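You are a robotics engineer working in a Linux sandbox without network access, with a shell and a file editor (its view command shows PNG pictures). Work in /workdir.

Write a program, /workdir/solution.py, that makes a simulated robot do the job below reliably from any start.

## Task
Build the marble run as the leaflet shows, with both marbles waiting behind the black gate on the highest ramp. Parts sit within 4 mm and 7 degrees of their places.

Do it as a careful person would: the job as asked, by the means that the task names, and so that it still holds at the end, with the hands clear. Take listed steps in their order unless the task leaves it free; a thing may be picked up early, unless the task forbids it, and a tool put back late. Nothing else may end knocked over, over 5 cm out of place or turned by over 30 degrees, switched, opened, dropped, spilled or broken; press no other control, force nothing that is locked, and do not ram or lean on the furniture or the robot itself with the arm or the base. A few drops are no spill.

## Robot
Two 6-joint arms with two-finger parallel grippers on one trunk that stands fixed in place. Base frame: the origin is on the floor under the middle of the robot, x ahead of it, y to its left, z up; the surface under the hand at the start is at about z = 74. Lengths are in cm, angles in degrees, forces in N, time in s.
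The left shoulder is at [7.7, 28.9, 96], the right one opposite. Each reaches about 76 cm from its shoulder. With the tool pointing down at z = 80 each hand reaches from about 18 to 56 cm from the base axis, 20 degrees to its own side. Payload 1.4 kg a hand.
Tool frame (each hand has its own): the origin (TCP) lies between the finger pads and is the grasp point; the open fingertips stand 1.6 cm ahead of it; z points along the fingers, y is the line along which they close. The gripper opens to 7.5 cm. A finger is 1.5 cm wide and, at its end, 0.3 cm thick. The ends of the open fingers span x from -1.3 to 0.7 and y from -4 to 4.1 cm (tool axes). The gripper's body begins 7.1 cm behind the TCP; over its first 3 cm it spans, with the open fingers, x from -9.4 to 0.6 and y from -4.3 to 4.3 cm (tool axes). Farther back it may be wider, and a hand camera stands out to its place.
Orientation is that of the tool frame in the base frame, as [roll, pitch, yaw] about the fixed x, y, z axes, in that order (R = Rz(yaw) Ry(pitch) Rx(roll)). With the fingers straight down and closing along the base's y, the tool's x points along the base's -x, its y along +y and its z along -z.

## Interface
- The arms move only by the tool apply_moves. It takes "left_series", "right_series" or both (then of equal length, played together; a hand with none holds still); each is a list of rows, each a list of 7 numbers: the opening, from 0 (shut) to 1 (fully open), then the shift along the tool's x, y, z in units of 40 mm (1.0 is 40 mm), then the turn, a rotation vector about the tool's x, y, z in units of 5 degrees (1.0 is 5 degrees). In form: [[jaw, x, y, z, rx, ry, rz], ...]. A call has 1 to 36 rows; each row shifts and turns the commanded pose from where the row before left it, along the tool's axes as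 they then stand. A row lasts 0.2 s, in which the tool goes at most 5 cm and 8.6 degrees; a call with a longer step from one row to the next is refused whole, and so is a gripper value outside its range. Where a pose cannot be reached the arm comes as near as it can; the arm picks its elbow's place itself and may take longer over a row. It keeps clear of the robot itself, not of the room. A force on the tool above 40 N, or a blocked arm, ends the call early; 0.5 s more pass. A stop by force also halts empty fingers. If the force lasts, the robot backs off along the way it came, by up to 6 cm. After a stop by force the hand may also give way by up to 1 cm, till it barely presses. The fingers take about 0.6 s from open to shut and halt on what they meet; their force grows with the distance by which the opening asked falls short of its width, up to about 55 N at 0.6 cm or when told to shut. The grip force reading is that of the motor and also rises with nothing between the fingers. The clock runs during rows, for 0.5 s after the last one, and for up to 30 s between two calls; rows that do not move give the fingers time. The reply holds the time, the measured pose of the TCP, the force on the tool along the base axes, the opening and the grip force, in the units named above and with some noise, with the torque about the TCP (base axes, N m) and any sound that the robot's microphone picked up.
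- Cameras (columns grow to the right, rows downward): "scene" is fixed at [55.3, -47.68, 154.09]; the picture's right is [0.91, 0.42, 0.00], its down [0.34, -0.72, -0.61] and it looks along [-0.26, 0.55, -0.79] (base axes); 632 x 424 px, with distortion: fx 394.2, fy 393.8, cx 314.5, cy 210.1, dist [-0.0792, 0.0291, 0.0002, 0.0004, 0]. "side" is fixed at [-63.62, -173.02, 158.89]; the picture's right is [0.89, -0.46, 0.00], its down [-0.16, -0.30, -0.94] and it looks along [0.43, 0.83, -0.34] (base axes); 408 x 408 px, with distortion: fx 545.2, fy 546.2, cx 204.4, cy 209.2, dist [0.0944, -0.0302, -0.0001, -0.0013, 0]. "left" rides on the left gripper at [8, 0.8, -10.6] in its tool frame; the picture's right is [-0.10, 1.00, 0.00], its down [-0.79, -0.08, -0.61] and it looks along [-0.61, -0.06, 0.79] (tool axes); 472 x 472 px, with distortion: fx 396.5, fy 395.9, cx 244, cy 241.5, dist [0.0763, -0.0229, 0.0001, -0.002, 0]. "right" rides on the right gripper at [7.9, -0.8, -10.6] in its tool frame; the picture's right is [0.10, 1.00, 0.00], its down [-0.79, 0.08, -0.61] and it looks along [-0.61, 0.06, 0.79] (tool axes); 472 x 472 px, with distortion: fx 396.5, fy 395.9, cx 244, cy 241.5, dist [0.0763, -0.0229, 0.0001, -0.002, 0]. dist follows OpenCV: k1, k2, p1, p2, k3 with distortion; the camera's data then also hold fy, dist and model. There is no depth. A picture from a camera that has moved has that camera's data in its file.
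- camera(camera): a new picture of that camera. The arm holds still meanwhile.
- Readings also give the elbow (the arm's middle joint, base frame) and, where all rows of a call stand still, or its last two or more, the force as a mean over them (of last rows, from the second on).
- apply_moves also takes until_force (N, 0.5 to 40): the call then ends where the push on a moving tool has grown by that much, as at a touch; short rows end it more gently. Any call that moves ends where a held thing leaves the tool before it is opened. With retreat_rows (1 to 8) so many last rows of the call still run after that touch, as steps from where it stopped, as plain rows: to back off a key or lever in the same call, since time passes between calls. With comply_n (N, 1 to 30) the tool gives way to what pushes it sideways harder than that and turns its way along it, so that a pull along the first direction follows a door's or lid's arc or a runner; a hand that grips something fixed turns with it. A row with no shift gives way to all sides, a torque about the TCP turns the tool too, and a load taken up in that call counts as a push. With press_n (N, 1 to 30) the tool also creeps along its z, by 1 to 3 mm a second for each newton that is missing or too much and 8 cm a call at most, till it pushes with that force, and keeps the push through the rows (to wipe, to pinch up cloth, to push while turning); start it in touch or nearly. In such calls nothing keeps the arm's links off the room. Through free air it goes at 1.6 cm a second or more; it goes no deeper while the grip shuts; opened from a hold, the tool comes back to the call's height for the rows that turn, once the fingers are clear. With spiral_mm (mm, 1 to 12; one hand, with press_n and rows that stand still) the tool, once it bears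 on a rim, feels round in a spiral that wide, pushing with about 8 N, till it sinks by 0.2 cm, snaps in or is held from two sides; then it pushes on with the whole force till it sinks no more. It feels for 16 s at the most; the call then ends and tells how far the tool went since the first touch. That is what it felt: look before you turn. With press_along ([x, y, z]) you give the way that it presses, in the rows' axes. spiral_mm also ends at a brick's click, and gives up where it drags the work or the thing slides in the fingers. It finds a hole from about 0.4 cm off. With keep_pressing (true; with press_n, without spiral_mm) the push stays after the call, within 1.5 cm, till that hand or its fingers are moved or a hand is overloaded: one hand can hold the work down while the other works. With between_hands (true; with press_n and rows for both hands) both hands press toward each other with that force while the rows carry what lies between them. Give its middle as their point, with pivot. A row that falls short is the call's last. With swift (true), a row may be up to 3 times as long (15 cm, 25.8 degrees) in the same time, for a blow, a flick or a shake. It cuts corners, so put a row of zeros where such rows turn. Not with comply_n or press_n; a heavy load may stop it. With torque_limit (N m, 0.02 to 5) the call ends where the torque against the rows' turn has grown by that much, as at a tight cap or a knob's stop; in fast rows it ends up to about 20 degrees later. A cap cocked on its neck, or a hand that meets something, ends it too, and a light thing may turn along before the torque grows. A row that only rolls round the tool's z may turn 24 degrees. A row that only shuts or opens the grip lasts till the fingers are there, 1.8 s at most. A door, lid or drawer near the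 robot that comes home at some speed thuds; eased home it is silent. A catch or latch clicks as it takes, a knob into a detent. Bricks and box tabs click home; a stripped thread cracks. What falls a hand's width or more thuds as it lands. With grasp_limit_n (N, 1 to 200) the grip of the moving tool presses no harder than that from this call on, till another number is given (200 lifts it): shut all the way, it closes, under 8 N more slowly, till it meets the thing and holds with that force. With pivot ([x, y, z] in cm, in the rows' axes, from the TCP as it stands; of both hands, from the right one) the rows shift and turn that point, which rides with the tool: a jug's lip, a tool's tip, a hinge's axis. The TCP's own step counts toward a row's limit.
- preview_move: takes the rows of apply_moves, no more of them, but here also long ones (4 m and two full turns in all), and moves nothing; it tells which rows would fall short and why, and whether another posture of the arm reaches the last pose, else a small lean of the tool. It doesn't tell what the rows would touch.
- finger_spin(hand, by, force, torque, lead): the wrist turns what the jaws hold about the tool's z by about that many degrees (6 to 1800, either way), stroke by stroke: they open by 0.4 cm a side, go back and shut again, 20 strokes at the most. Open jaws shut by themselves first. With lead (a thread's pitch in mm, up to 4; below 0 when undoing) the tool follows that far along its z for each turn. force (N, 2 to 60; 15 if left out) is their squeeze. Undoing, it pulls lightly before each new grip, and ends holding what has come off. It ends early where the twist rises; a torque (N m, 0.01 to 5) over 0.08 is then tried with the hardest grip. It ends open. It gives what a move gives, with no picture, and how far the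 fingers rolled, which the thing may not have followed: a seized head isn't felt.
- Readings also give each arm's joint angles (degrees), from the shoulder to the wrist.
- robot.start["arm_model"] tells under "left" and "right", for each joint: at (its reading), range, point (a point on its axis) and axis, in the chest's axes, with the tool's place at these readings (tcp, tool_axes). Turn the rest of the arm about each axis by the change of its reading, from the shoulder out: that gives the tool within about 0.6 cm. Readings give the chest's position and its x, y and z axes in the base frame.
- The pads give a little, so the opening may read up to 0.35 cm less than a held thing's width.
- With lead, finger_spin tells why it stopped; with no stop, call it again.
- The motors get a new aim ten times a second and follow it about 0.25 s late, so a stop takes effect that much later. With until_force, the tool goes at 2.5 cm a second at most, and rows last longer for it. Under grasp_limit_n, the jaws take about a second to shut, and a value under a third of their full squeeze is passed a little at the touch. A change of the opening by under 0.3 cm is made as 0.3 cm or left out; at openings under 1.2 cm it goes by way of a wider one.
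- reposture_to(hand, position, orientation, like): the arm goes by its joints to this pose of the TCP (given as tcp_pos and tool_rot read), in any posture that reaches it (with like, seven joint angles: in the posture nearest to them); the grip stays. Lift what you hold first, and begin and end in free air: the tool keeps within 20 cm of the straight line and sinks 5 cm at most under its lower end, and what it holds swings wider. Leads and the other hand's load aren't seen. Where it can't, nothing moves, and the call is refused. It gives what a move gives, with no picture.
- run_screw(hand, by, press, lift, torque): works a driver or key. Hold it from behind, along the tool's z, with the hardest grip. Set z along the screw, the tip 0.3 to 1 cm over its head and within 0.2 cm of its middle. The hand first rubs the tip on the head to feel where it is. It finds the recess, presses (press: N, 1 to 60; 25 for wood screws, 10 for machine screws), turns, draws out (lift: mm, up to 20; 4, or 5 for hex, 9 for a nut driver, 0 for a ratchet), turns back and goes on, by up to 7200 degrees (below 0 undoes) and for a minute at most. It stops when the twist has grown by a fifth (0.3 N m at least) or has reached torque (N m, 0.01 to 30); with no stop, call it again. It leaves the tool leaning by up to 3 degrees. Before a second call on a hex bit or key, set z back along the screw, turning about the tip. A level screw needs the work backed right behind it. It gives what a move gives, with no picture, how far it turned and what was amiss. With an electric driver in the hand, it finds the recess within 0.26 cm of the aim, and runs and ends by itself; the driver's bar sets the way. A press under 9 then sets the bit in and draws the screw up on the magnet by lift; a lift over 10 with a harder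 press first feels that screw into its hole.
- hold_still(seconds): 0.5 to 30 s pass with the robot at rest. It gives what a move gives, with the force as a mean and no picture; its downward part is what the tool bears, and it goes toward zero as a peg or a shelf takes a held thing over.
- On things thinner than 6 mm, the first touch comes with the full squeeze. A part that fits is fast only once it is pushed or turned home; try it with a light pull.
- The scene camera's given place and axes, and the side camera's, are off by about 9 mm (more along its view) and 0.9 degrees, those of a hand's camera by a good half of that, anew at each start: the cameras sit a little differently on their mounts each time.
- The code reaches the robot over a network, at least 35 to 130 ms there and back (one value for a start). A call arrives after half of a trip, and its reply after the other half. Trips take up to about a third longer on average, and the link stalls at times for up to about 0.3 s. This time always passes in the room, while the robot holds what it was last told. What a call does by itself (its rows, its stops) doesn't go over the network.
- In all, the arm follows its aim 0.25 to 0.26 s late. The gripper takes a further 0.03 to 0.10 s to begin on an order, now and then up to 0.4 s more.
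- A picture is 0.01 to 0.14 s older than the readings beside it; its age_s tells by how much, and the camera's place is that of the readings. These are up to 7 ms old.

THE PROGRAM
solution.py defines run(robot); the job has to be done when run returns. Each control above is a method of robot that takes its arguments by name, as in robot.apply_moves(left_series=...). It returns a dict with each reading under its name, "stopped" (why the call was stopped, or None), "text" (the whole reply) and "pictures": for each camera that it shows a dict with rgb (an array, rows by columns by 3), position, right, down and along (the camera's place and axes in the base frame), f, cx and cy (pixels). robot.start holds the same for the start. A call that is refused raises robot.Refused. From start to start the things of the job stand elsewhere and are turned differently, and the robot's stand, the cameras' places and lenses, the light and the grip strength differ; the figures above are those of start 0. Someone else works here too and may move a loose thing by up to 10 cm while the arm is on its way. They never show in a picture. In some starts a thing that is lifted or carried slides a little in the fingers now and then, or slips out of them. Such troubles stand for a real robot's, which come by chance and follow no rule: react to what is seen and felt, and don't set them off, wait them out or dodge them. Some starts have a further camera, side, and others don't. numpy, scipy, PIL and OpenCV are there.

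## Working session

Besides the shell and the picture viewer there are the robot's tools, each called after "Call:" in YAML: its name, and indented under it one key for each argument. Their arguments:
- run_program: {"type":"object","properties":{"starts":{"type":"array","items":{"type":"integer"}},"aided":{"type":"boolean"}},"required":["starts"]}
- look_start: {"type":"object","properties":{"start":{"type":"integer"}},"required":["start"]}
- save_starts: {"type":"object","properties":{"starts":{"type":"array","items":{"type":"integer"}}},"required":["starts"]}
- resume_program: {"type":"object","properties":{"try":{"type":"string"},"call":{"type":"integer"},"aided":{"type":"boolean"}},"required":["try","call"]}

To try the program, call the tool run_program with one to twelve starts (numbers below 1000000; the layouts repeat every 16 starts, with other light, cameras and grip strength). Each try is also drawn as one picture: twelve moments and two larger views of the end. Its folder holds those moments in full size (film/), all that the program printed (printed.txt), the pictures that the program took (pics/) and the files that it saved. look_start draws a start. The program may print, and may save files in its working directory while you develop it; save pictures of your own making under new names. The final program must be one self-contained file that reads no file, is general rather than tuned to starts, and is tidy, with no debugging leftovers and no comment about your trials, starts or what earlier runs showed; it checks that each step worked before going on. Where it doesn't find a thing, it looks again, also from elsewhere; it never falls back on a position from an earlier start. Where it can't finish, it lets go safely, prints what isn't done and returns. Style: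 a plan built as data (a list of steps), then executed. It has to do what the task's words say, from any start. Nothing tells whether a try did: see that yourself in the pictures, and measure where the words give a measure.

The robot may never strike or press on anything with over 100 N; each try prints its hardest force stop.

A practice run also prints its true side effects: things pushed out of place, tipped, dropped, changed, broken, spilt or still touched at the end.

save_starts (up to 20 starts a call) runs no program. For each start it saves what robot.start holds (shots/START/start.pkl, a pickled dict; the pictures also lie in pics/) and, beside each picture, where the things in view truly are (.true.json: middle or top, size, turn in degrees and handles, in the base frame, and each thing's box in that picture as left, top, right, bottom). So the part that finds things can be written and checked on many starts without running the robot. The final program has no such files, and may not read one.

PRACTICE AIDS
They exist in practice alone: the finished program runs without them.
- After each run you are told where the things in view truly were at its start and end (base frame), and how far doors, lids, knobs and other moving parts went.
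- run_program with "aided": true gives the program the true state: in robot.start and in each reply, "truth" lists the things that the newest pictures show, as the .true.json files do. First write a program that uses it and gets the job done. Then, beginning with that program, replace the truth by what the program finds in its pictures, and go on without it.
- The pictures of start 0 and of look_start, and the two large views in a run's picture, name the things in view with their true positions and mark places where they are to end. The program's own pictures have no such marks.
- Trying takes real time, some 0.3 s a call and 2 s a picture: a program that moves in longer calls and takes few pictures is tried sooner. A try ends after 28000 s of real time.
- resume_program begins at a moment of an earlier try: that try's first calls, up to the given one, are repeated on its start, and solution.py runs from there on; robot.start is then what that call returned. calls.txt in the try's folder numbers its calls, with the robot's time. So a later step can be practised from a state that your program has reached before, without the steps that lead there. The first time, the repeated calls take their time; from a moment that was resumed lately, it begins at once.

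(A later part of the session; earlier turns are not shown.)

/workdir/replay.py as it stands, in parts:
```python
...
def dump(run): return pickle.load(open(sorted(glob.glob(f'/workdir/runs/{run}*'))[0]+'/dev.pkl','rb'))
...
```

Call:
resume_program:
  try: "038_start126"
  call: 277
  aided: true

```text
start 126: the program ran to its end; ended at 1906 s after 408 calls; force stops 0; side effects: none; picture: runs/040_start126/film.png
truly, at the start (base frame, cm): marble run base middle [47.4, 8.7, 75.5], turned -37.0 degrees; catch cup middle [41.8, -15.8, 76.3], turned -101.0 degrees; red post middle [55.1, -17.8, 83.2], turned -101.0 degrees; wooden ramp middle [35.9, 35.4, 78.4], turned -85.0 degrees; yellow post middle [53.7, -25.2, 81.4], turned -101.0 degrees; wooden ramp middle [42.3, 36.0, 78.4], turned -85.0 degrees; green post middle [49.2, -16.7, 79.6], turned -101.0 degrees; wooden ramp middle [48.6, 36.6, 78.4], turned -85.0 degrees; blue post middle [47.8, -24.1, 77.8], turned -101.0 degrees; wooden ramp middle [66.3, 40.2, 75.5], turned -88.0 degrees; start gate middle [40.3, -23.6, 76.7], turned -101.0 degrees; glass marble middle [36.7, -10.8, 76.1], turned -38.0 degrees; glass marble middle [34.6, -22.5, 76.1], turned 53.0 degrees; ramp board middle [44.7, 36.2, 75.6], turned -85.0 degrees; post board middle [43.6, -19.7, 75.1], turned -101.0 degrees
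truly, at the end (base frame, cm): marble run base middle [47.4, 8.7, 75.5], turned -37.0 degrees; catch cup middle [56.3, 10.3, 78.0], turned -64.0 degrees; red post middle [51.9, 12.8, 82.9], turned -37.0 degrees; wooden ramp middle [43.6, 13.6, 88.8], turned -127.0 degrees; yellow post middle [43.3, 13.1, 81.1], turned -37.0 degrees; wooden ramp middle [42.5, 4.8, 85.2], turned -37.0 degrees; green post middle [43.0, 4.5, 79.3], turned -37.0 degrees; wooden ramp middle [51.2, 3.7, 81.6], turned 53.0 degrees; blue post middle [51.6, 4.2, 77.5], turned -37.0 degrees; wooden ramp middle [66.3, 40.2, 75.5], turned -88.0 degrees; start gate middle [40.2, -23.6, 76.7], turned -101.0 degrees; glass marble middle [36.7, -10.8, 76.1], turned -38.0 degrees; glass marble middle [34.6, -22.5, 76.1], turned 53.0 degrees
ramp on the red post: the ramp is not where it was
ramp on the red post: the ramp is not where it was
ramp on the red post: the ramp is not where it was
ramp on the red post: the ramp is not where it was
ramp on the red post: the ramp is not where it was
ramp on the red post: no way to bring a ramp to its place
ramp on the red post: the ramp is not where it was
ramp on the red post: the ramp is not where it was
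ramp on the red post: the ramp is not where it was
ramp on the red post: the ramp is not where it was
ramp on the red post: the ramp is not where it was
ramp on the red post: the ramp is not where it was
Giving up: the ramp is not where it was
Not done: ramp on the red post, gate, first marble, second marble
[685c 210p 901s] end, robot time 1906.4
```

```bash
cd /workdir; ./lg 040_start126 "WORK yellow" -v | grep -v "pulse\|follow" | sed '/WORK ramp on the yellow/,$d' | cut -c1-170 | head -50;  ./lg 040_start126 "WORK ramp on the red" | cut -c1-170 | head -70
```

```text
[277c 107p 2s] WORK yellow post
[277c 107p 2s] route yellow post [53.89 -24.78 85.67] ['put right 1.6 [-.3 . 5.5] [.8 . -.6]']
[281c 108p 3s] . see h 5.37 miss [.76 .6 2.3 -2.08 -.17] held .83/89 [.01 -.04 -.24] NO BUILD
[283c 109p 3s] . see h 2.65 miss [.2 -.24 -.01 -.31 -.37] held .77/63 [. -. .] build .65/92 [.07 -.15 .12]
[285c 110p 4s] . see h 2.57 miss [.19 -.08 .29 -.28 -.4] held .77/60 [. -. .] build .64/90 [-.02 .01 .04]
[287c 111p 4s] . see h 2.70 miss [-.2 -.13 .21 .31 .18] held .80/63 [. -. -.] build .68/113 [.05 -.11 -.02]
[289c 112p 4s] . see h 2.56 miss [-.03 -.05 .33 -.15 .21] held .83/59 [-.07 .08 -.05] build .67/92 [. .04 .01]
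[291c 113p 5s] . see h 2.62 miss [.05 .07 .31 -.25 -.05] held .83/59 [-. -. -.] build .75/95 [. .15 -.05]
[293c 114p 5s] . see h 2.63 miss [.07 .04 .23 -.3 -.19] held .83/59 [-. -. -.] build .75/93 [-. -.01 -.]
[295c 115p 5s] . see h 2.63 miss [.06 .05 .21 -.33 -.01] held .82/59 [-. -. -.] build .72/96 [.03 -.03 -.]
[297c 116p 6s] . see h 2.71 miss [-.03 -.04 .07 -.19 .07] held .82/61 [. -. -.] build .76/95 [-.02 .04 .]
[299c 117p 6s] . see h 2.72 miss [-.05 -.03 .08 -.17 .13] held .82/61 [. -. -.] build .75/97 [-.01 .01 -.01]
[301c 118p 6s] . see h 2.69 miss [.06 -.04 .07 -.31 -.15] held .82/60 [-. -. -.] build .75/95 [.05 -.03 -.]
[302c 118p 6s] lined up h 2.69 [.04 -.03 .07 -.31 -.12] bias [. . .] TRUE [-5.78 1.03 7.3] yaw 0 tilt 1 err [-.22 .12 -.11]
[306c 119p 7s] . see h 1.81 miss [-.14 -.48 -.94 .47 -.51] held .82/37 [. -. .] build .84/61 [-.1 .09 .02]
[306c 119p 7s] pressed to 1.10: h 1.81 F [-.9 -2. 1.1] slid [. -. .] TRUE [-5.98 1.13 6.4] yaw 0 tilt 1 err [-.17 .16 -.09]
[309c 120p 7s] . see h .62 miss [-.97 -1.43 -2.8 2.1 -.11] held .00/0 [. . .] build .74/70 [-.09 .04 .01]
[309c 120p 7s] pressed to -.40: h .62 F [-1.5 -2.3 -.8] slid [. . .] TRUE [-5.94 1.41 5.2] yaw 0 tilt 4 err [-.18 .55 -.09]
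[312c 121p 7s] . see h .57 miss [-1.15 -1.52 -3.31 2.58 .27] held .00/0 [. . .] build .71/55 [-.05 .05 -.06]
[312c 121p 7s] pressed to -.90: h .57 F [-1.5 -1.9 -1.5] slid [. . .] TRUE [-5.94 1.41 5.2] yaw 0 tilt 4 err [-.09 .64 -.13]
[312c 121p 7s] entered h .57 TRUE [-5.94 1.41 5.2] yaw 0 tilt 4 err [-.09 .64 -.13]
[314c 122p 7s] . see h 3.31 miss [.49 .33 1.02 -1.27 .23] held .81/70 [.06 -.15 .01] build .79/119 [-.12 -.11 .11]
[314c 122p 8s] side views 14 ray [.4 .59 -.7] [-11. 20. 13.] [-. 23. 13.]
[318c 124p 9s] . aside True .57/1241 .84/209 ['0.80/60', '0.85/149'] [.01 .08 3.29] bias [-.25 -.13 -.1]
[318c 124p 9s] . see h 3.49 miss [.84 1.03 3.78 -3.14 .21] held .81/70 [.06 -.15 .01] build .83/103 [-.05 -.1 -.1]
[321c 126p 10s] . aside True .57/1193 .86/196 ['0.83/32', '0.86/164'] [.03 -.04 -.22] bias [-.04 -.01 .05]
[321c 126p 10s] . see h 2.41 miss [.36 .06 .22 -.39 -.3] held .81/70 [.06 -.15 .01] build .83/58 [.24 .2 .02]
[324c 128p 10s] . aside True .58/1199 .81/209 ['0.77/39', '0.83/170'] [.01 -.02 -.13] bias [-.05 -.02 .08]
[324c 128p 10s] . see h 2.68 miss [-.04 -.06 .11 .37 -.38] held .81/70 [.06 -.15 .01] build .87/53 [-.05 .04 .03]
[327c 130p 11s] . aside True .58/1203 .82/209 ['0.78/39', '0.83/170'] [.01 -.01 -.01] bias [-.04 -. .08]
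[327c 130p 11s] . see h 2.68 miss [.01 -.11 .01 .22 -.14] held .81/70 [.06 -.15 .01] build .81/51 [.05 -.05 -.01]
[330c 132p 12s] . aside True .58/1208 .83/211 ['0.79/40', '0.84/171'] [. -. -.01] bias [-.03 . .09]
[330c 132p 12s] . see h 2.71 miss [-.06 -.07 .09 .31 -.04] held .81/70 [.06 -.15 .01] build .84/52 [-.01 . -.01]
[333c 134p 13s] . aside True .57/1205 .84/198 ['0.82/33', '0.84/165'] [-.02 .03 .01] bias [-.06 -.01 .07]
[333c 134p 13s] . see h 2.46 miss [.2 .22 .56 -.14 -.06] held .81/70 [.06 -.15 .01] build .84/59 [.01 .01 .02]
[336c 136p 13s] . aside True .57/1211 .83/212 ['0.80/41', '0.84/171'] [.02 -.02 -.] bias [-.04 -.03 .07]
[336c 136p 13s] . see h 2.75 miss [-.09 -.09 .04 .32 -.16] held .81/70 [.06 -.15 .01] build .81/50 [-.02 .01 -.01]
[339c 138p 14s] . aside True .57/1207 .83/205 ['0.78/38', '0.84/167'] [-. .01 .02] bias [-.04 -.03 .09]
[339c 138p 14s] . see h 2.62 miss [.09 .05 .23 -.09 .09] held .81/70 [.06 -.15 .01] build .83/53 [-.04 .04 .]
[342c 140p 15s] . aside True .57/1211 .83/208 ['0.78/39', '0.84/169'] [. -. .02] bias [-.03 -.01 .1]
[342c 140p 15s] . see h 2.64 miss [.08 .04 .26 -.07 .15] held .81/70 [.06 -.15 .01] build .83/53 [.03 -.02 -.01]
[345c 142p 15s] . aside True .55/1260 .83/208 ['0.77/39', '0.84/169'] [.01 -.01 -.02] bias [-.03 -.02 .09]
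[345c 142p 15s] . see h 2.66 miss [.01 .07 .35 .11 .02] held .81/70 [.06 -.15 .01] build .84/54 [.03 -.04 -.01]
[348c 144p 16s] . aside True .56/1249 .82/211 ['0.77/40', '0.84/171'] [. -. .03] bias [-.02 -.01 .11]
[348c 144p 16s] . see h 2.68 miss [.04 .03 .33 .03 .03] held .81/70 [.06 -.15 .01] build .85/53 [-.03 .03 .]
[349c 144p 16s] lined up h 2.77 [-. -.06 .24 .13 .] bias [-.04 -.04 -.1] TRUE [-5.96 1.27 7.3] yaw 0 tilt 1 err [-.1 -.11 -.13]
[354c 146p 17s] . aside True .56/1221 .85/162 ['0.89/9', '0.85/153'] [-. .02 .4] bias [.09 -. -.01]
[354c 146p 17s] . see h 1.06 miss [-.23 -.28 -.67 .9 .07] held .81/70 [.06 -.15 .01] build .73/87 [-.07 .03 -.01]
[354c 146p 17s] pressed to 1.10: h 1.06 F [-1.5 -1.2 -1.1] slid [.06 -.15 .01] TRUE [-6. .99 5.7] yaw 0 tilt 0 err [-.04 -.07 -.08]
[358c 148p 17s] . aside True .55/1193 .86/161 ['0.89/24', '0.86/137'] [-.11 .14 .02] bias [-.14 -.02 -.01]
[419c 168p 36s] WORK ramp on the red post
[419c 168p 37s] route ramp [18.56 -14.11 77.26] None
[419c 168p 38s] route ramp [18.56 -14.11 77.26] ['take right .4 [-6.8 -.8 5.6] [. .5 -.9]', 'pass left 3.7 [.6 . 3.5] [-.8 . -.6]', 'put left 2.3 [.6 . 3.5] [-.8 . -.6]']
[422c 169p 39s] forget ramp [18.56 -14.11 77.26]
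[422c 169p 43s] TROUBLE the ramp is not where it was
[422c 169p 43s] WORK ramp on the red post
[425c 170p 91s] route ramp [21.7 -7.99 80.35] ['take right .1 [-5.4 . 4.1] [1. . -.]', 'pass left 4.4 [.4 . 3.7] [-.5 . -.9]', 'put left 1.4 [.4 . 3.7] [-.5 . -.9]']
[428c 171p 92s] forget ramp [21.7 -7.99 80.35]
[428c 171p 101s] TROUBLE the ramp is not where it was
[428c 171p 101s] WORK ramp on the red post
[431c 172p 141s] route ramp [21.23 -10.6 80.58] None
[431c 172p 141s] route ramp [21.23 -10.6 80.58] None
[511c 172p 143s] route ramp [21.23 -10.6 80.58] ['take right 1.9 [-5.4 . 3.9] [1. . -.2]', 'pass left 4.2 [.4 . 3.7] [-.5 . -.9]', 'put left 1.4 [.4 . 3.7] [-.5 . -.9]']
[513c 173p 144s] forget ramp [21.23 -10.6 80.58]
[513c 173p 148s] TROUBLE the ramp is not where it was
[513c 173p 148s] WORK ramp on the red post
[515c 174p 207s] route ramp [20.96 -4.52 80.79] ['take right .2 [-5.4 . 4.1] [1. . -.]', 'pass left 4.4 [.4 . 3.7] [-.5 . -.9]', 'put left 1.4 [.4 . 3.7] [-.5 . -.9]']
[517c 175p 207s] forget ramp [20.96 -4.52 80.79]
[517c 175p 216s] TROUBLE the ramp is not where it was
[517c 175p 216s] WORK ramp on the red post
[517c 175p 218s] route ramp [35.84 9.07 79.89] ['take right 1.7 [-5.4 . 4.2] [.8 . -.6]', 'pass left 4.1 [.5 . 3.6] [-.6 . -.8]', 'put left 1.8 [.5 . 3.6] [-.6 . -.8]']
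[520c 176p 219s] forget ramp [35.84 9.07 79.89]
[520c 176p 232s] TROUBLE the ramp is not where it was
[523c 177p 232s] WORK ramp on the red post
[531c 180p 301s] resync left
[537c 182p 359s] route ramp [17.3 -6.53 76.44] None
[537c 182p 360s] route ramp [17.3 -6.53 76.44] None
[569c 182p 360s] route ramp [17.3 -6.53 76.44] None
[569c 182p 360s] forget ramp [17.3 -6.53 76.44]
[569c 182p 360s] TROUBLE no way to bring a ramp to its place
[569c 182p 360s] WORK ramp on the red post
[582c 186p 417s] resync right
[585c 187p 446s] route ramp [17.33 -4.19 77.12] ['take right 2.5 [. .6 .8] [. -.9 .5]', 'pass left 4.2 [.4 . 3.7] [-.5 . -.9]', 'put left 1.4 [.4 . 3.7] [-.5 . -.9]']
[588c 188p 447s] forget ramp [17.33 -4.19 77.12]
[588c 188p 450s] TROUBLE the ramp is not where it was
[588c 188p 450s] WORK ramp on the red post
[603c 193p 520s] route ramp [19.09 -16.01 77.26] None
[603c 193p 521s] route ramp [19.09 -16.01 77.26] ['take right .3 [-6.8 -.8 5.6] [. .5 -.9]', 'pass left 3.7 [.6 . 3.5] [-.8 . -.6]', 'put left 2.3 [.6 . 3.5] [-.8 . -.6]'
[606c 194p 522s] forget ramp [19.09 -16.01 77.26]
[606c 194p 525s] TROUBLE the ramp is not where it was
[606c 194p 525s] WORK ramp on the red post
[610c 195p 553s] resync right
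[621c 199p 613s] route ramp [21.94 -16.64 75.91] None
[621c 199p 633s] route ramp [21.94 -16.64 75.91] ['take left 4.4 [-6.8 -.1 5.5] [. .7 -.7]', 'pass right 4.5 [4.8 . 2.1] [-.8 . .6]', 'pass left 3.7 [.4 . 3.7] [-.5 . -.9
[624c 200p 634s] forget ramp [21.94 -16.64 75.91]
[624c 200p 643s] TROUBLE the ramp is not where it was
[624c 200p 643s] WORK ramp on the red post
[630c 201p 691s] resync right
[642c 205p 793s] route ramp [19.76 -18.85 77.22] None
[642c 205p 793s] route ramp [19.76 -18.85 77.22] ['take right 3.3 [-6.8 -.8 5.6] [. .5 -.9]', 'pass left 3.7 [.6 . 3.5] [-.8 . -.6]', 'put left 2.3 [.6 . 3.5] [-.8 . -.6]
[645c 206p 795s] forget ramp [19.76 -18.85 77.22]
[645c 206p 800s] TROUBLE the ramp is not where it was
[645c 206p 800s] WORK ramp on the red post
[647c 207p 837s] route ramp [23.89 -28.43 75.93] None
[647c 207p 838s] route ramp [23.89 -28.43 75.93] ['take right 3.2 [-6.8 .3 5.3] [. -.7 -.7]', 'pass left 4.1 [.6 . 3.5] [-.8 . -.6]', 'put left 2.3 [.6 . 3.5] [-.8 . -.6]
[649c 208p 839s] forget ramp [23.89 -28.43 75.93]
[649c 208p 844s] TROUBLE the ramp is not where it was
[649c 208p 844s] WORK ramp on the red post
[651c 209p 894s] route ramp [17.52 -30.36 75.93] None
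[651c 209p 895s] route ramp [17.52 -30.36 75.93] None
[682c 209p 896s] route ramp [17.52 -30.36 75.93] ['take right 2.7 [-6.8 .3 5.3] [. -.7 -.7]', 'pass left 4.1 [.6 . 3.5] [-.8 . -.6]', 'put left 2.3 [.6 . 3.5] [-.8 . -.6]
[684c 210p 897s] forget ramp [17.52 -30.36 75.93]
[684c 210p 901s] TROUBLE the ramp is not where it was
[685c 210p 901s] end, robot time 1906.4
```

```bash
cd /workdir && python3 - <<'E'
from replay import *
D=dump('040_start126')
for n,S in D['shots'].items():
    if n>=168:
        F=[f for f in S['fits'] if f['names']==['ramp'] and not f['known'][0]]
        b=sorted(F,key=lambda f:-f['match'])[:2]
        eye=S['eye']; c=eye[:3,3]+eye[:3,2]*(eye[2,3]-75)/-eye[2,2]
        print(n,S['arm'],c[:2].round(0),len(F),[(round(float(f['match']),2),f['count'],round(float(f['share']),1),f['poses'][0][:3,3].round(0).tolist()) for f in b])
E
python3 view.py 040_start126 4 0.75 170 172 174 175 182 187 178:none 179:none
```

```text
168 right [494. 714.] 0 []
169 right [ 24. -18.] 14 [(0.29, 318, 0.9, [21.0, -25.0, 74.0]), (0.29, 318, 0.9, [21.0, -25.0, 74.0])]
170 right [22. -7.] 110 [(0.65, 398, 0.9, [25.0, -5.0, 81.0]), (0.64, 400, 0.9, [25.0, -5.0, 81.0])]
171 right [35. -6.] 13 [(0.54, 314, 0.6, [35.0, 8.0, 77.0]), (0.41, 409, 0.8, [31.0, -16.0, 74.0])]
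172 right [25. -1.] 110 [(0.6, 277, 0.6, [22.0, 6.0, 80.0]), (0.58, 439, 0.9, [21.0, -14.0, 81.0])]
173 right [20.  0.] 14 [(0.48, 336, 0.7, [25.0, 5.0, 74.0]), (0.44, 340, 0.7, [25.0, 12.0, 74.0])]
174 right [25. -4.] 110 [(0.62, 402, 0.9, [25.0, -4.0, 80.0]), (0.62, 404, 0.9, [25.0, -4.0, 80.0])]
175 right [35. -3.] 12 [(0.57, 272, 0.5, [36.0, 9.0, 75.0]), (0.56, 275, 0.5, [38.0, 12.0, 75.0])]
176 right [227. 278.] 21 [(0.6, 20, 0.0, [63.0, 33.0, 74.0]), (0.48, 441, 0.9, [57.0, 39.0, 75.0])]
177 left [59.  2.] 0 []
178 left [40.  3.] 67 [(0.66, 280, 0.6, [48.0, 4.0, 78.0]), (0.66, 309, 0.6, [47.0, -3.0, 79.0])]
179 None [38. 13.] 59 [(0.59, 93, 0.2, [42.0, 9.0, 77.0]), (0.57, 45, 0.1, [41.0, 26.0, 78.0])]
180 right [68. 18.] 17 [(0.42, 83, 0.2, [55.0, 39.0, 76.0]), (0.37, 508, 1.0, [71.0, 5.0, 74.0])]
181 left [85. 38.] 4 [(0.34, 524, 1.0, [64.0, 42.0, 74.0]), (0.3, 499, 1.0, [64.0, 41.0, 74.0])]
182 left [20. -7.] 110 [(0.74, 362, 0.7, [19.0, -17.0, 75.0]), (0.67, 487, 0.9, [14.0, -3.0, 77.0])]
183 right [21.  0.] 110 [(0.62, 393, 0.9, [20.0, -0.0, 81.0]), (0.61, 393, 0.9, [20.0, -0.0, 81.0])]
184 None [38. 13.] 56 [(0.6, 92, 0.2, [42.0, 9.0, 77.0]), (0.54, 372, 0.7, [51.0, 23.0, 74.0])]
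185 left [85. 38.] 4 [(0.35, 525, 1.0, [64.0, 42.0, 74.0]), (0.3, 499, 1.0, [64.0, 42.0, 74.0])]
186 right [25. -3.] 14 [(0.35, 309, 0.7, [22.0, 1.0, 74.0]), (0.28, 271, 0.7, [21.0, -14.0, 74.0])]
187 left [20. -7.] 110 [(0.67, 518, 1.0, [14.0, -4.0, 78.0]), (0.67, 518, 1.0, [14.0, -4.0, 78.0])]
188 right [23. -5.] 14 [(0.32, 382, 0.8, [25.0, -2.0, 74.0]), (0.3, 262, 0.7, [21.0, -12.0, 74.0])]
189 right [21.  3.] 110 [(0.62, 403, 1.0, [20.0, 2.0, 81.0]), (0.62, 407, 1.0, [20.0, 2.0, 81.0])]
190 None [38. 13.] 58 [(0.59, 93, 0.2, [42.0, 9.0, 77.0]), (0.57, 233, 0.4, [47.0, 24.0, 76.0])]
191 left [83. 38.] 4 [(0.35, 162, 0.3, [54.0, 36.0, 75.0]), (0.34, 524, 1.0, [64.0, 42.0, 74.0])]
192 right [26. -2.] 14 [(0.46, 438, 0.9, [30.0, -18.0, 74.0]), (0.45, 440, 0.9, [31.0, -17.0, 74.0])]
193 left [21. -7.] 14 [(0.64, 439, 0.8, [19.0, -15.0, 74.0]), (0.59, 457, 0.9, [19.0, -14.0, 74.0])]
194 right [ 24. -20.] 14 [(0.31, 430, 0.9, [17.0, -26.0, 74.0]), (0.3, 456, 0.9, [17.0, -30.0, 74.0])]
195 right [ 25. -12.] 110 [(0.71, 195, 0.4, [23.0, 1.0, 78.0]), (0.59, 397, 0.9, [20.0, -24.0, 76.0])]
196 None [38. 13.] 59 [(0.59, 93, 0.2, [42.0, 9.0, 77.0]), (0.57, 204, 0.4, [55.0, 23.0, 76.0])]
197 right [68. 19.] 16 [(0.37, 508, 1.0, [71.0, 4.0, 74.0]), (0.36, 503, 1.0, [70.0, 8.0, 74.0])]
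198 left [85. 38.] 5 [(0.35, 525, 1.0, [64.0, 42.0, 74.0]), (0.33, 485, 1.0, [64.0, 40.0, 74.0])]
199 left [20. -7.] 110 [(0.67, 517, 1.0, [14.0, -3.0, 77.0]), (0.67, 517, 1.0, [14.0, -3.0, 77.0])]
200 left [-41. -27.] 14 [(0.44, 416, 0.8, [16.0, -9.0, 74.0]), (0.43, 389, 0.8, [16.0, -9.0, 74.0])]
201 right [ 28. -13.] 110 [(0.69, 398, 0.9, [21.0, -25.0, 80.0]), (0.67, 363, 0.9, [21.0, -25.0, 80.0])]
202 None [38. 13.] 60 [(0.6, 95, 0.2, [42.0, 9.0, 77.0]), (0.57, 207, 0.4, [55.0, 24.0, 76.0])]
203 left [84. 38.] 6 [(0.36, 160, 0.3, [54.0, 36.0, 75.0]), (0.35, 524, 1.0, [64.0, 42.0, 74.0])]
204 right [68. 19.] 15 [(0.36, 502, 1.0, [70.0, 11.0, 74.0]), (0.35, 115, 0.2, [55.0, 39.0, 76.0])]
205 left [20. -7.] 107 [(0.74, 370, 0.7, [19.0, -17.0, 75.0]), (0.66, 348, 0.7, [18.0, -10.0, 80.0])]
206 right [ 25. -23.] 14 [(0.5, 403, 0.8, [21.0, -6.0, 74.0]), (0.42, 523, 1.0, [22.0, -12.0, 74.0])]
207 right [ 26. -15.] 110 [(0.57, 334, 0.8, [21.0, -27.0, 76.0]), (0.56, 341, 0.8, [21.0, -29.0, 76.0])]
208 right [ 27. -34.] 14 [(0.35, 414, 0.8, [22.0, -39.0, 74.0]), (0.32, 429, 0.9, [22.0, -30.0, 74.0])]
209 right [ 32. -28.] 110 [(0.58, 391, 0.9, [14.0, -31.0, 76.0]), (0.58, 391, 0.9, [14.0, -31.0, 76.0])]
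210 right [ 21. -36.] 14 [(0.36, 325, 0.7, [21.0, -31.0, 74.0]), (0.32, 487, 1.0, [13.0, -37.0, 74.0])]
170; right; marbl 0.00/0; ramp 0.59/444
172; right; marbl 0.80/26; ramp 0.57/443
174; right; marbl 0.00/0; ramp 0.61/390
175; right; ramp 0.25/156
182; left; marbl 0.00/0; marbl 0.86/17; gate 0.00/0
187; left; marbl 0.00/0; marbl 0.79/18; gate 0.00/0; ramp 0.58/506
178; left
179; None
```

View /workdir/tmp/m.png

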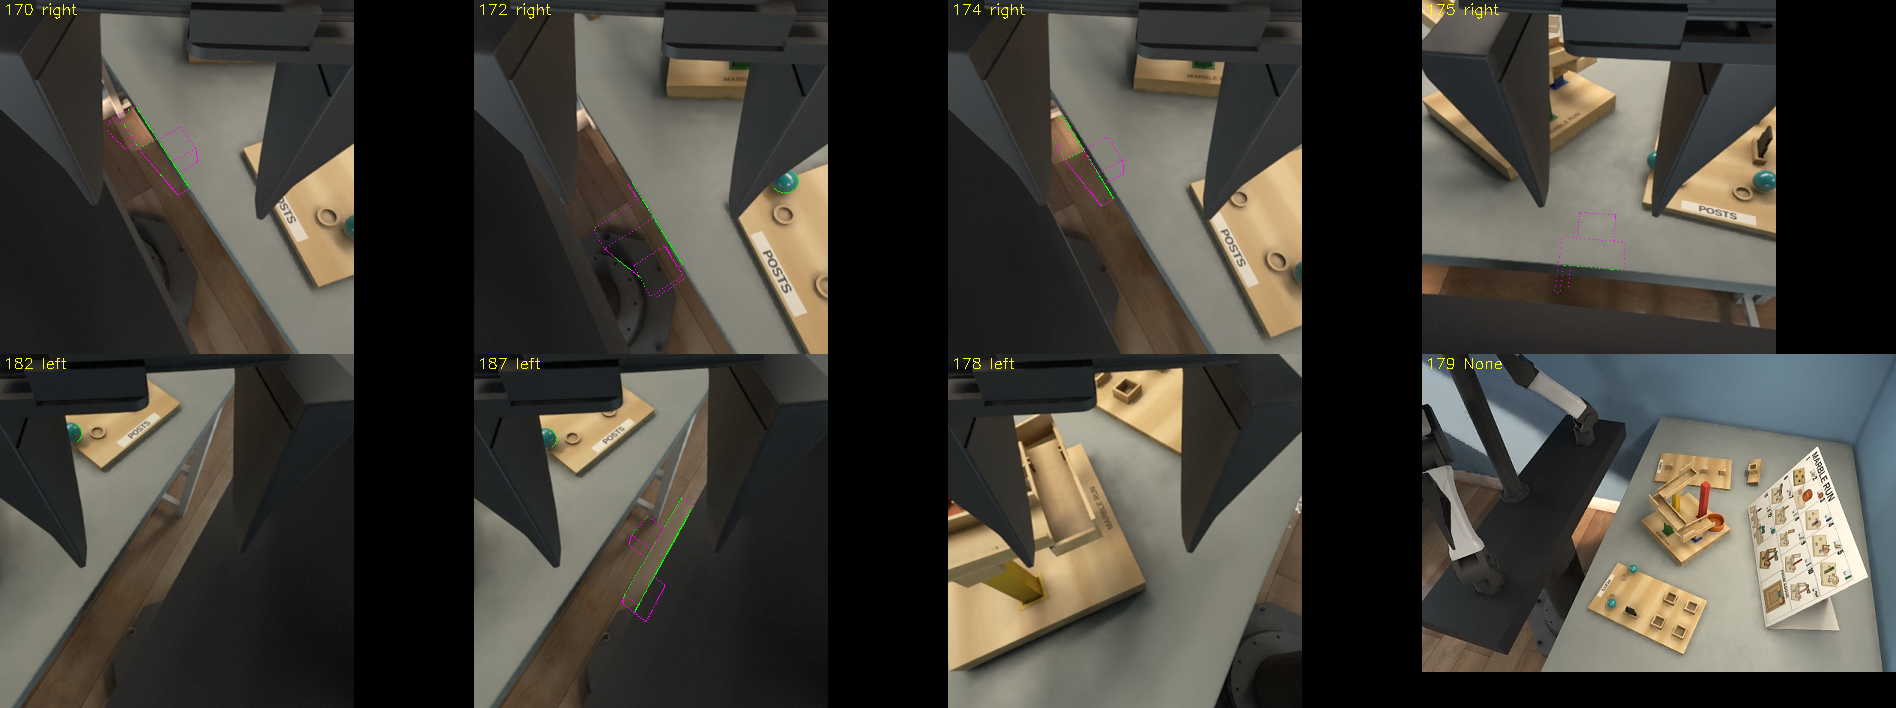

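```bash
cd /workdir && ls && wc -l src/*.py && cat src/f_world.py
```

```text
ba.py
build.py
cmp.py
dev.py
devtail.py
edit.py
explib.py
explib2.py
extra.py
kin.py
lg
mont.py
pics
replay.py
resume.py
runs
shots
solution.py
src
st
start0
tmp
view.py
   140 src/a_geom.py
   492 src/b_vision.py
   272 src/c_parts.py
   102 src/d_chain.py
   257 src/e_arm.py
   409 src/f_world.py
   312 src/g_plan.py
   676 src/h_job.py
    13 src/head.py
  2673 total
# ---------------------------------------------------------------- what stands where

FIXTURES = {'base': (26, 64, -18, 18), 'post board': (24, 58, -46, -12),    # where to look for them
            'ramp board': (24, 58, 10, 46), 'leaflet': (48, 86, -25, 25)}
BOARDS = ('post board', 'ramp board')
PARTS = {**{colour + ' post': 1 for colour in POSTS}, 'cup': 1, 'marble': 2, 'gate': 1, 'ramp': 4}
TABLE_AREA = (12, 76, -56, 56)
ROOM = block((-20, 84), (-56, 50), (0, 150))        # beyond this there may be walls
TOUR = [(x, y) for y in (-28, 28, 0, -44, 44) for x in (30, 46, 62)]
STAND = [block((-10, 15.5), (-44, 44), (80.5, 87.5)), block((-7, 1), (-4, 4), (81, 170))]
GUARDED = [(STAND[0], 1.9),         # how far the robot itself keeps its hands off its platform and shoulders
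           *((Solid(np.r_[circle(7, 87, 8, (6, y)), circle(7, 98, 8, (6, y))]), 1.3) for y in (-30, 30))]
GOOD_MATCH = collections.defaultdict(lambda: 0.45, {'ramp': 0.56, 'leaflet': 0.25, 'base': 0.4,
                                                    'post board': 0.3, 'ramp board': 0.3})

EXPECTED = 0.75             # the share of a good match that will do for a thing where it should be

Freedom = collections.namedtuple('Freedom', 'things frame spread')


class Thing:
    """A part or fixture; local is its pose on its carrier (an arm or the base) or in the room."""

    def __init__(self, name, kind, place):
        self.name, self.kind, self.local, self.carrier = name, kind, place, None
        self.doubt = 1.2            # how far off its pose may be, in cm
        self.mishaps = 0            # how often something went wrong while it was held

    @property
    def pose(self):
        return self.carrier.pose @ self.local if self.carrier else self.local

    @pose.setter
    def pose(self, place):
        self.local = inverse(self.carrier.pose) @ place if self.carrier else place

    @property
    def centre(self):
        return apply(self.pose, self.kind.middle)

    def pass_to(self, carrier):
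        place, self.carrier = self.pose, carrier
        self.pose = place

    def relabel(self, same):
        """Describe the part by another of the poses in which it looks the same."""
        self.local = self.local @ same
        if isinstance(self.carrier, Arm):
            self.carrier.grasp = self.carrier.grasp._replace(tool=inverse(same) @ self.carrier.grasp.tool)

    def sliding(self, reach, height=0.25, tilt=0.6):
        """The freedom to lie some cm elsewhere on the same surface."""
        yaw = min(np.degrees(reach / self.kind.radius) * 0.7, 12)
        height = min(height, 0.07 * self.kind.radius) if self.name == 'marble' else height
        return Freedom([self], pose(self.centre), (reach, reach, height, tilt, tilt, yaw))

    @property
    def edge_on(self):
        """Whether it is a gate held by its faces, of which the hand's camera sees only how high it is."""
        return self.name == 'gate' and self.carrier.grasp.width < 1

    def slipping(self, reach):
        """The freedom to slide and turn between the pads."""
        if self.edge_on:
            return Freedom([self], self.pose, (0.04, 0.02, reach, 0.2, 0.4, 0.5))
        return Freedom([self], self.carrier.pose @ pose(PAD), (reach, 0.04, reach, 0.4, 12 * reach, 0.5))


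class World:
    """The robot's picture of the table, and the ways to bring it up to date."""

    def __init__(self, robot):
        self.robot, self.kinds = robot, make_kinds()
        self.arms = [Arm(robot, name) for name in ('right', 'left')]
        self.things, self.mirages, self.last_seen = [], [], {}
        self.daring = 0.0           # how far the hands may plan into what the robot guards
        self.woods = collections.defaultdict(lambda: [(1.26, 1.0, 0.64)])     # as each camera shows it

    def named(self, name):
        return [thing for thing in self.things if thing.name == name]

    def carried(self, carrier):
        return [thing for thing in self.things if thing.carrier is carrier]

    def other(self, arm):
        return self.arms[arm is self.arms[0]]

    def missing(self, name):
        return PARTS.get(name, 1) - len(self.named(name))

    # -- room to move

    def distances(self, points, radii, skip):
        """For each set of balls, the least distance to the table and the things on it."""
        out = (points[..., 2] - TABLE - radii).min(axis=1)
        low, high = points.min(axis=1), points.max(axis=1)
        for thing in self.things:
            if thing not in skip:
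                place = thing.pose
                corners = apply(place, thing.kind.box.corners)
                apart = np.maximum(low - corners.max(axis=0), corners.min(axis=0) - high).max(axis=1)
                near = apart < np.minimum(out, 6) + radii.max()
                if near.any():
                    gaps = thing.kind.distance(apply(inverse(place), points[near]), radii)
                    out[near] = np.minimum(out[near], gaps.min(axis=1) - max(thing.doubt - 0.5, 0))
        return np.minimum(out, 6)

    def clearance(self, arm, qs, opening, skip=(), load=(), partner=None):
        """The least distance from the arm, in each posture, to anything else.

        load are dots on what it carries; partner is the other arm's posture, if that counts.
        """
        balls, (dots, radii) = arm.balls(qs), hand_dots(opening)
        as_read = apply(arm.chain.tool(qs), dots)
        gaps = [solid.distance(as_read).min(axis=1) - guard + self.daring for solid, guard in GUARDED]
        dots = apply(arm.tool(qs), np.r_[dots, np.reshape(load, (-1, 3))])
        radii = np.r_[radii, np.zeros(len(load))]
        skip = [*skip, *self.carried(arm)]
        gaps += [self.distances(dots, radii, skip), self.distances(balls, BALL_RADII, skip)]
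        points = np.concatenate([dots[:, ::3], balls], axis=1)
        radii = np.r_[radii[::3], BALL_RADII]
        gaps += [(solid.distance(points) - radii).min(axis=1) for solid in STAND]
        gaps += [(-ROOM.distance(points) - radii).min(axis=1)]
        if partner is not None:
            other = self.other(arm)
            local = apply(inverse(other.tool(partner)), points)
            gaps += [(solid.distance(local) - radii).min(axis=1)
                     for solid in hand_shape(other.width, False).solids]
            gaps += [(np.linalg.norm(points - ball, axis=2) - radii - radius).min(axis=1)
                     for ball, radius in zip(other.balls(partner), BALL_RADII)]
        return np.min(gaps, axis=0)

    def screened(self, eyes, point, skip, arms=()):
        """For each camera place, how much of a point's surroundings things and arms hide from it."""
        spots = point + circle(1.5, 0, 4)
        bodies = [body for arm in arms for body in arm.bodies()]
        bodies += [(thing.kind.hider, thing.pose) for thing in self.things
                   if thing not in skip and np.linalg.norm(thing.centre - point) < thing.kind.radius + 15]
        hidden = np.zeros((len(spots), len(eyes)), bool)
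        for shape, place in bodies:
            back = inverse(place)
            hidden |= [shape.hides(spot, apply(back, eyes)) for spot in apply(back, spots)]
        return hidden.mean(axis=0)

    # -- pictures

    def look(self, arm=None):
        """A new picture from an arm's hand, or else from the scene camera."""
        name = arm.name if arm else 'scene'
        picture = Picture(self.robot.camera(camera=name)['pictures'][name], np.median(self.woods[arm], axis=0))
        picture.arm = arm
        if arm:
            picture.eye = arm.pose @ arm.mount
            picture.hiders = [(hand_shape(arm.width, True), arm.pose), *self.other(arm).bodies()]
            picture.blank(*picture.hiders[0])
        else:
            picture.hiders = [body for arm in self.arms for body in arm.bodies()]
            self.realign(picture, [thing for thing in self.things if thing.doubt < 0.5 and thing.name != 'ramp'])
        return picture

    def learn_colours(self, picture, base):
        """Note the colour in which a camera shows the base, which has the given pose."""
        spots = apply(base, list(itertools.product(range(-9, 10), range(-9, 10), [0])))
        rgb = picture.sample(picture.project(spots)[None], picture.raw)[0][picture.shows(spots)]
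        colours = rgb[(rgb.sum(axis=1) > 150) & (rgb.max(axis=1) < 250)]
        colours = colours / colours[:, 1:2]
        colours = colours[np.abs(colours - WOOD).max(axis=1) < 0.22]
        if len(colours) > 50:
            self.woods[picture.arm] += [np.median(colours, axis=0)] * 2
            picture.balance(np.median(self.woods[picture.arm], axis=0))

    def realign(self, picture, known, spread=(0.9, 0.9, 1.3, 0.9, 0.9, 0.9)):
        """Correct a camera's pose by things whose poses are well known."""
        if not known:
            return None
        fit = self.refit(picture, Freedom(known, picture.eye, spread), tries=4000)
        picture.eye = known[0].pose @ inverse(fit.poses[known[0]]) @ picture.eye
        return fit

    def hiders(self, picture, thing):
        """What may stand between the camera and a thing, with its pose to the camera."""
        eye, to_camera = picture.eye[:3, 3], inverse(picture.eye)
        ray = thing.centre - eye
        found = list(picture.hiders)
        for other in self.things:
            share = np.clip((other.centre - eye) @ ray / (ray @ ray), 0, 1)
            aside = np.linalg.norm(eye + share * ray - other.centre)
            if other is not thing and aside < other.kind.radius + thing.kind.radius:
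                found.append((other.kind.hider, other.pose))
        return [(shape, to_camera @ place) for shape, place in found]

    def refit(self, picture, *freedoms, tries=600):
        """Fit things to a picture within some freedoms; the result's poses are not yet taken over."""
        starts = {thing: thing.pose for freedom in freedoms for thing in freedom.things}
        to_camera = inverse(picture.eye)

        def poses(x):
            now = dict(starts)
            for (things, frame, _), six in zip(freedoms, x.reshape(-1, 6)):
                move = frame @ nudge(six) @ inverse(frame)
                now.update({thing: move @ now[thing] for thing in things})
            return now

        fit = Fit([(picture, thing.kind.shape, self.hiders(picture, thing)) for thing in starts],
                  lambda x: [to_camera @ place for place in poses(x).values()],
                  np.concatenate([freedom.spread for freedom in freedoms]), tries)
        fit.poses = poses(fit.x)
        return fit

    @staticmethod
    def enough(picture, name):
        """The match above which a thing counts as seen; the scene camera's edges are softer."""
        return GOOD_MATCH[name] * (1.0 if picture.arm else 0.6)

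    def leaning(self, picture, thing, level):
        """The fit of a part that may lean on something, if it is clearly better than the level one."""
        if not picture.arm or thing.name not in PARTS or thing.name == 'marble' or level.match > 0.68:
            return level
        before = thing.pose
        for reach in (1.0, 0.7, 0.3):
            spread = reach * np.array([0.5, 0.5, 1.2, 8, 8, 5])
            fit = self.refit(picture, Freedom([thing], pose(thing.centre, picture.eye[:3, :3]), spread))
            thing.pose = fit.poses[thing]
        sunk = self.ground(thing.centre)[1] - apply(thing.pose, thing.kind.corners)[:, 2].min()
        thing.pose = before
        clear = fit.match > max(level.match, GOOD_MATCH[thing.name]) + 0.13 and fit.count > 0.8 * level.count
        return fit if clear and sunk < 1.5 else level

    def confirm(self, picture, thing, reach):
        """Bring a loose thing's pose up to date. None if the picture shows too little of it."""
        before = thing.pose
        thing.pose = thing.kind.levelled(before)
        fit = self.refit(picture, thing.sliding(reach, *(() if picture.arm else (0.02, 0.02))))
        thing.pose = before
        fit = self.leaning(picture, thing, fit) if fit.share > 0.4 else fit
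        good = fit.match > self.enough(picture, thing.name)
        if fit.share < (0.25 if good else 0.5) or fit.count < 12:
            good = None
        thing.pose = fit.poses[thing] if good else before
        if good and picture.arm:
            thing.doubt = 0.3
        return good

    def register(self, picture, board):
        """Bring a board up to date, and shift what stands on it along."""
        group = [thing for thing in self.things if thing is board or self.under(thing) is board]
        fit = self.refit(picture, Freedom(group, pose(board.centre), (0.5, 0.5, 0.4, 0.8, 0.8, 1)))
        if fit.match > 0.45 and fit.count > 100:
            for thing in group:
                thing.pose = fit.poses[thing]
        return fit

    def at_home(self, picture, thing):
        """Whether a part is seen in the holder that it is near; its pose is then taken from there."""
        board, homes = HOMES.get(thing.name, ('', []))
        before = thing.pose
        for board, home, same in itertools.product(self.named(board), homes, thing.kind.same):
            thing.pose = board.pose @ home @ same
            distance, angle = gap(thing.pose, before)
            if distance < 1.2 and angle < 15:
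                fit = self.refit(picture, Freedom([thing], pose(thing.centre), (0.1, 0.1, 0.06, 1.5, 1.5, 1.5)))
                if fit.match > EXPECTED * GOOD_MATCH[thing.name] + 0.1 * (thing.name == 'ramp'):
                    thing.pose, thing.doubt = fit.poses[thing], 0.3
                    return True
        thing.pose = before
        return False

    def review(self, picture, things):
        """Check the loose ones of these things against a picture; forget parts that are gone."""
        for thing in things:
            if not thing.carrier and thing.name != 'base' and picture.shows(thing.centre):
                found = self.confirm(picture, thing, max(thing.doubt, 0.4))
                if found is False and thing.name in PARTS and not self.confirm(picture, thing, 1.5):
                    self.forget(thing)

    def forget(self, thing):
        self.things.remove(thing)
        if thing.doubt > 0.4:
            self.mirages.append(thing)
        if thing.doubt < 0.6:
            self.last_seen[thing.name] = np.r_[thing.centre[:2], BOARD]

    # -- finding things

    def ground(self, point):
        """The fixture under a point, if any, and the height of the surface there."""
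        for thing in self.things:
            if thing.name in FIXTURES and thing.name != 'leaflet':
                local = apply(inverse(thing.pose), point) * (1, 1, 0) - 0.1 * EZ
                if thing.kind.solids[0].distance(local) < 0:
                    return thing, DECK if thing.name == 'base' else BOARD
        return None, TABLE

    def under(self, thing):
        """The fixture on which a loose part lies."""
        return self.ground(thing.centre)[0] if thing.name in PARTS and not thing.carrier else None

    def settle(self):
        """Lay the boards level again, with what is on them, and let nothing sink into its ground."""
        for board in [thing for thing in self.things if thing.name in BOARDS]:
            move = flat(*board.pose[:2, 3], BOARD, yaw_of(board.pose)) @ inverse(board.pose)
            for thing in [board, *(thing for thing in self.things if self.under(thing) is board)]:
                thing.pose = move @ thing.pose
        for thing in self.things:
            if thing.name in PARTS and not thing.carrier:
                lowest = apply(thing.pose, thing.kind.corners)[:, 2].min()
                thing.pose = raised(thing.pose, max(self.ground(thing.centre)[1] - lowest, 0))

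    def guesses(self, picture, name, rest):
        """The likeliest poses in a picture for a thing that lies in a certain way."""
        kind, eye = self.kinds[name], picture.eye[:3, 3]
        distance = (eye[2] - BOARD) / max(-picture.eye[2, 2], 0.5)
        shrink = max(1, round(picture.focal[0] / distance * kind.step / 1.1) / 2)
        if shrink not in picture.sweeps:
            picture.sweeps[shrink] = Sweep(picture, shrink)
        yaws, level = kind.yaws(rest), TABLE if name in FIXTURES else BOARD
        if name in FIXTURES and name != 'base':
            yaws = yaws[np.abs(wrap(yaws + 90)) < 40]
        found = picture.sweeps[shrink].best(kind.shape, raised(rest, level), yaws,
                                            FIXTURES.get(name, TABLE_AREA), kind.step, 14)
        for _, place in found:
            ray = apply(place, kind.middle) - eye
            for height in (DECK, BOARD, TABLE)[2 * (name in FIXTURES):]:
                moved = pose(ray * (height - level) / ray[2]) @ place
                if self.ground(apply(moved, kind.middle))[1] >= height:
                    break
            yield moved

    def find_base(self, picture, rough):
        """The base's fit to a hand camera's picture whose own pose is only roughly known."""
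        base, = self.named('base')
        place, spread = base.pose, rough * np.array([0.7, 0.7, 0.5, 1.2, 1.2, 1.2])
        best = self.refit(picture, Freedom([base], pose(place[:3, 3]), spread), tries=3000)
        if best.match < 0.6:
            for base.pose in itertools.islice(self.guesses(picture, 'base', base.kind.rests[0]), 6):
                fit = self.refit(picture, Freedom([base], pose(base.pose[:3, 3]), spread), tries=1500)
                best = max(best, fit, key=lambda fit: fit.score)
            base.pose = place
        return best if best.match > GOOD_MATCH['base'] and best.count > 120 else None

    def crowded(self, thing):
        """Whether a newly seen thing would take up the room of a known one."""
        for other in self.things:
            if (thing.name in PARTS) == (other.name in PARTS) or other.name == 'leaflet':
                for a, b in ((thing, other), (other, thing)):
                    dots = apply(inverse(a.pose) @ b.pose, np.r_[b.kind.dots, [b.kind.middle]])
                    body = a.kind.hull if a.name == b.name else a.kind
                    if body.distance(dots).min() < -0.7 * max(a.doubt, b.doubt):
                        return True
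        return False

    def mirage(self, thing):
        """Whether such a thing seemed to be there before, and a closer look did not bear it out."""
        return any(thing.name == other.name and np.linalg.norm(thing.centre - other.centre) < 1.5
                   for other in self.mirages)

    def candidates(self, picture, name, places):
        """Things of a kind at these poses, each with its fit, the best first."""
        found = []
        for place in places:
            thing = Thing(name, self.kinds[name], place)
            if picture.shows(thing.centre) and not self.crowded(thing):
                freedom = thing.sliding(max(0.6, thing.kind.step), *(() if picture.arm else (0.02, 0.02)))
                fit = self.refit(picture, freedom, tries=300)
                thing.pose, thing.doubt = fit.poses[thing], 0.5 if picture.arm else 1.2
                found.append((thing, fit))
        return sorted(found, key=self.unlikely)

    @staticmethod
    def unlikely(candidate):
        """How badly a thing fits a picture; a leaning one has to fit better than a level one."""
        thing, fit = candidate
        return (0.12 + 0.07 * thing.kind.leans(fit.poses[thing]) - fit.match) * fit.share

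    def adopt(self, picture, name, places, expected=False, fallen=False):
        """Take the best-fitting of these poses for missing things of a kind."""
        found = self.candidates(picture, name, places)
        if fallen:
            found[:4] = sorted(((thing, self.leaning(picture, thing, fit)) for thing, fit in found[:4]),
                               key=self.unlikely)
        least = self.enough(picture, name) * (EXPECTED if expected and name != 'ramp' else 1)
        for thing, fit in found:
            thing.pose = fit.poses[thing]
            if (self.missing(name) and fit.match > least and fit.share > 0.45 and fit.count > 20
                    and (expected or fit.breadth > 1 and not self.mirage(thing)) and not self.crowded(thing)):
                self.things.append(thing)

    def hints(self, picture, name, fallen):
        """The few places in a picture that look most like a missing part."""
        rests, places = self.kinds[name].rests, []
        guesses = [place for rest in (rests[1:] if fallen else rests[:1])
                   for place in self.guesses(picture, name, rest)]
        for thing, fit in self.candidates(picture, name, guesses):
            new = not self.mirage(thing) and all(np.linalg.norm(thing.centre - other) > 8 for other in places)
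            if new and (fit.match - 0.12) * fit.share > 0.1:
                places.append(thing.centre)
        return places[:2]

    def discover(self, picture, names, fallen=False):
        """Search a picture for missing things: at home on their boards, upright, or any way up."""
        for name in names:
            board, homes = HOMES.get(name, ('', []))
            for board in self.named(board) if self.missing(name) else ():
                self.adopt(picture, name, [board.pose @ home for home in homes], True)
            rests = self.kinds[name].rests
            if self.missing(name):
                places = [place for rest in (rests if fallen else rests[:1])
                          for place in self.guesses(picture, name, rest)]
                self.adopt(picture, name, places, False, fallen)
```

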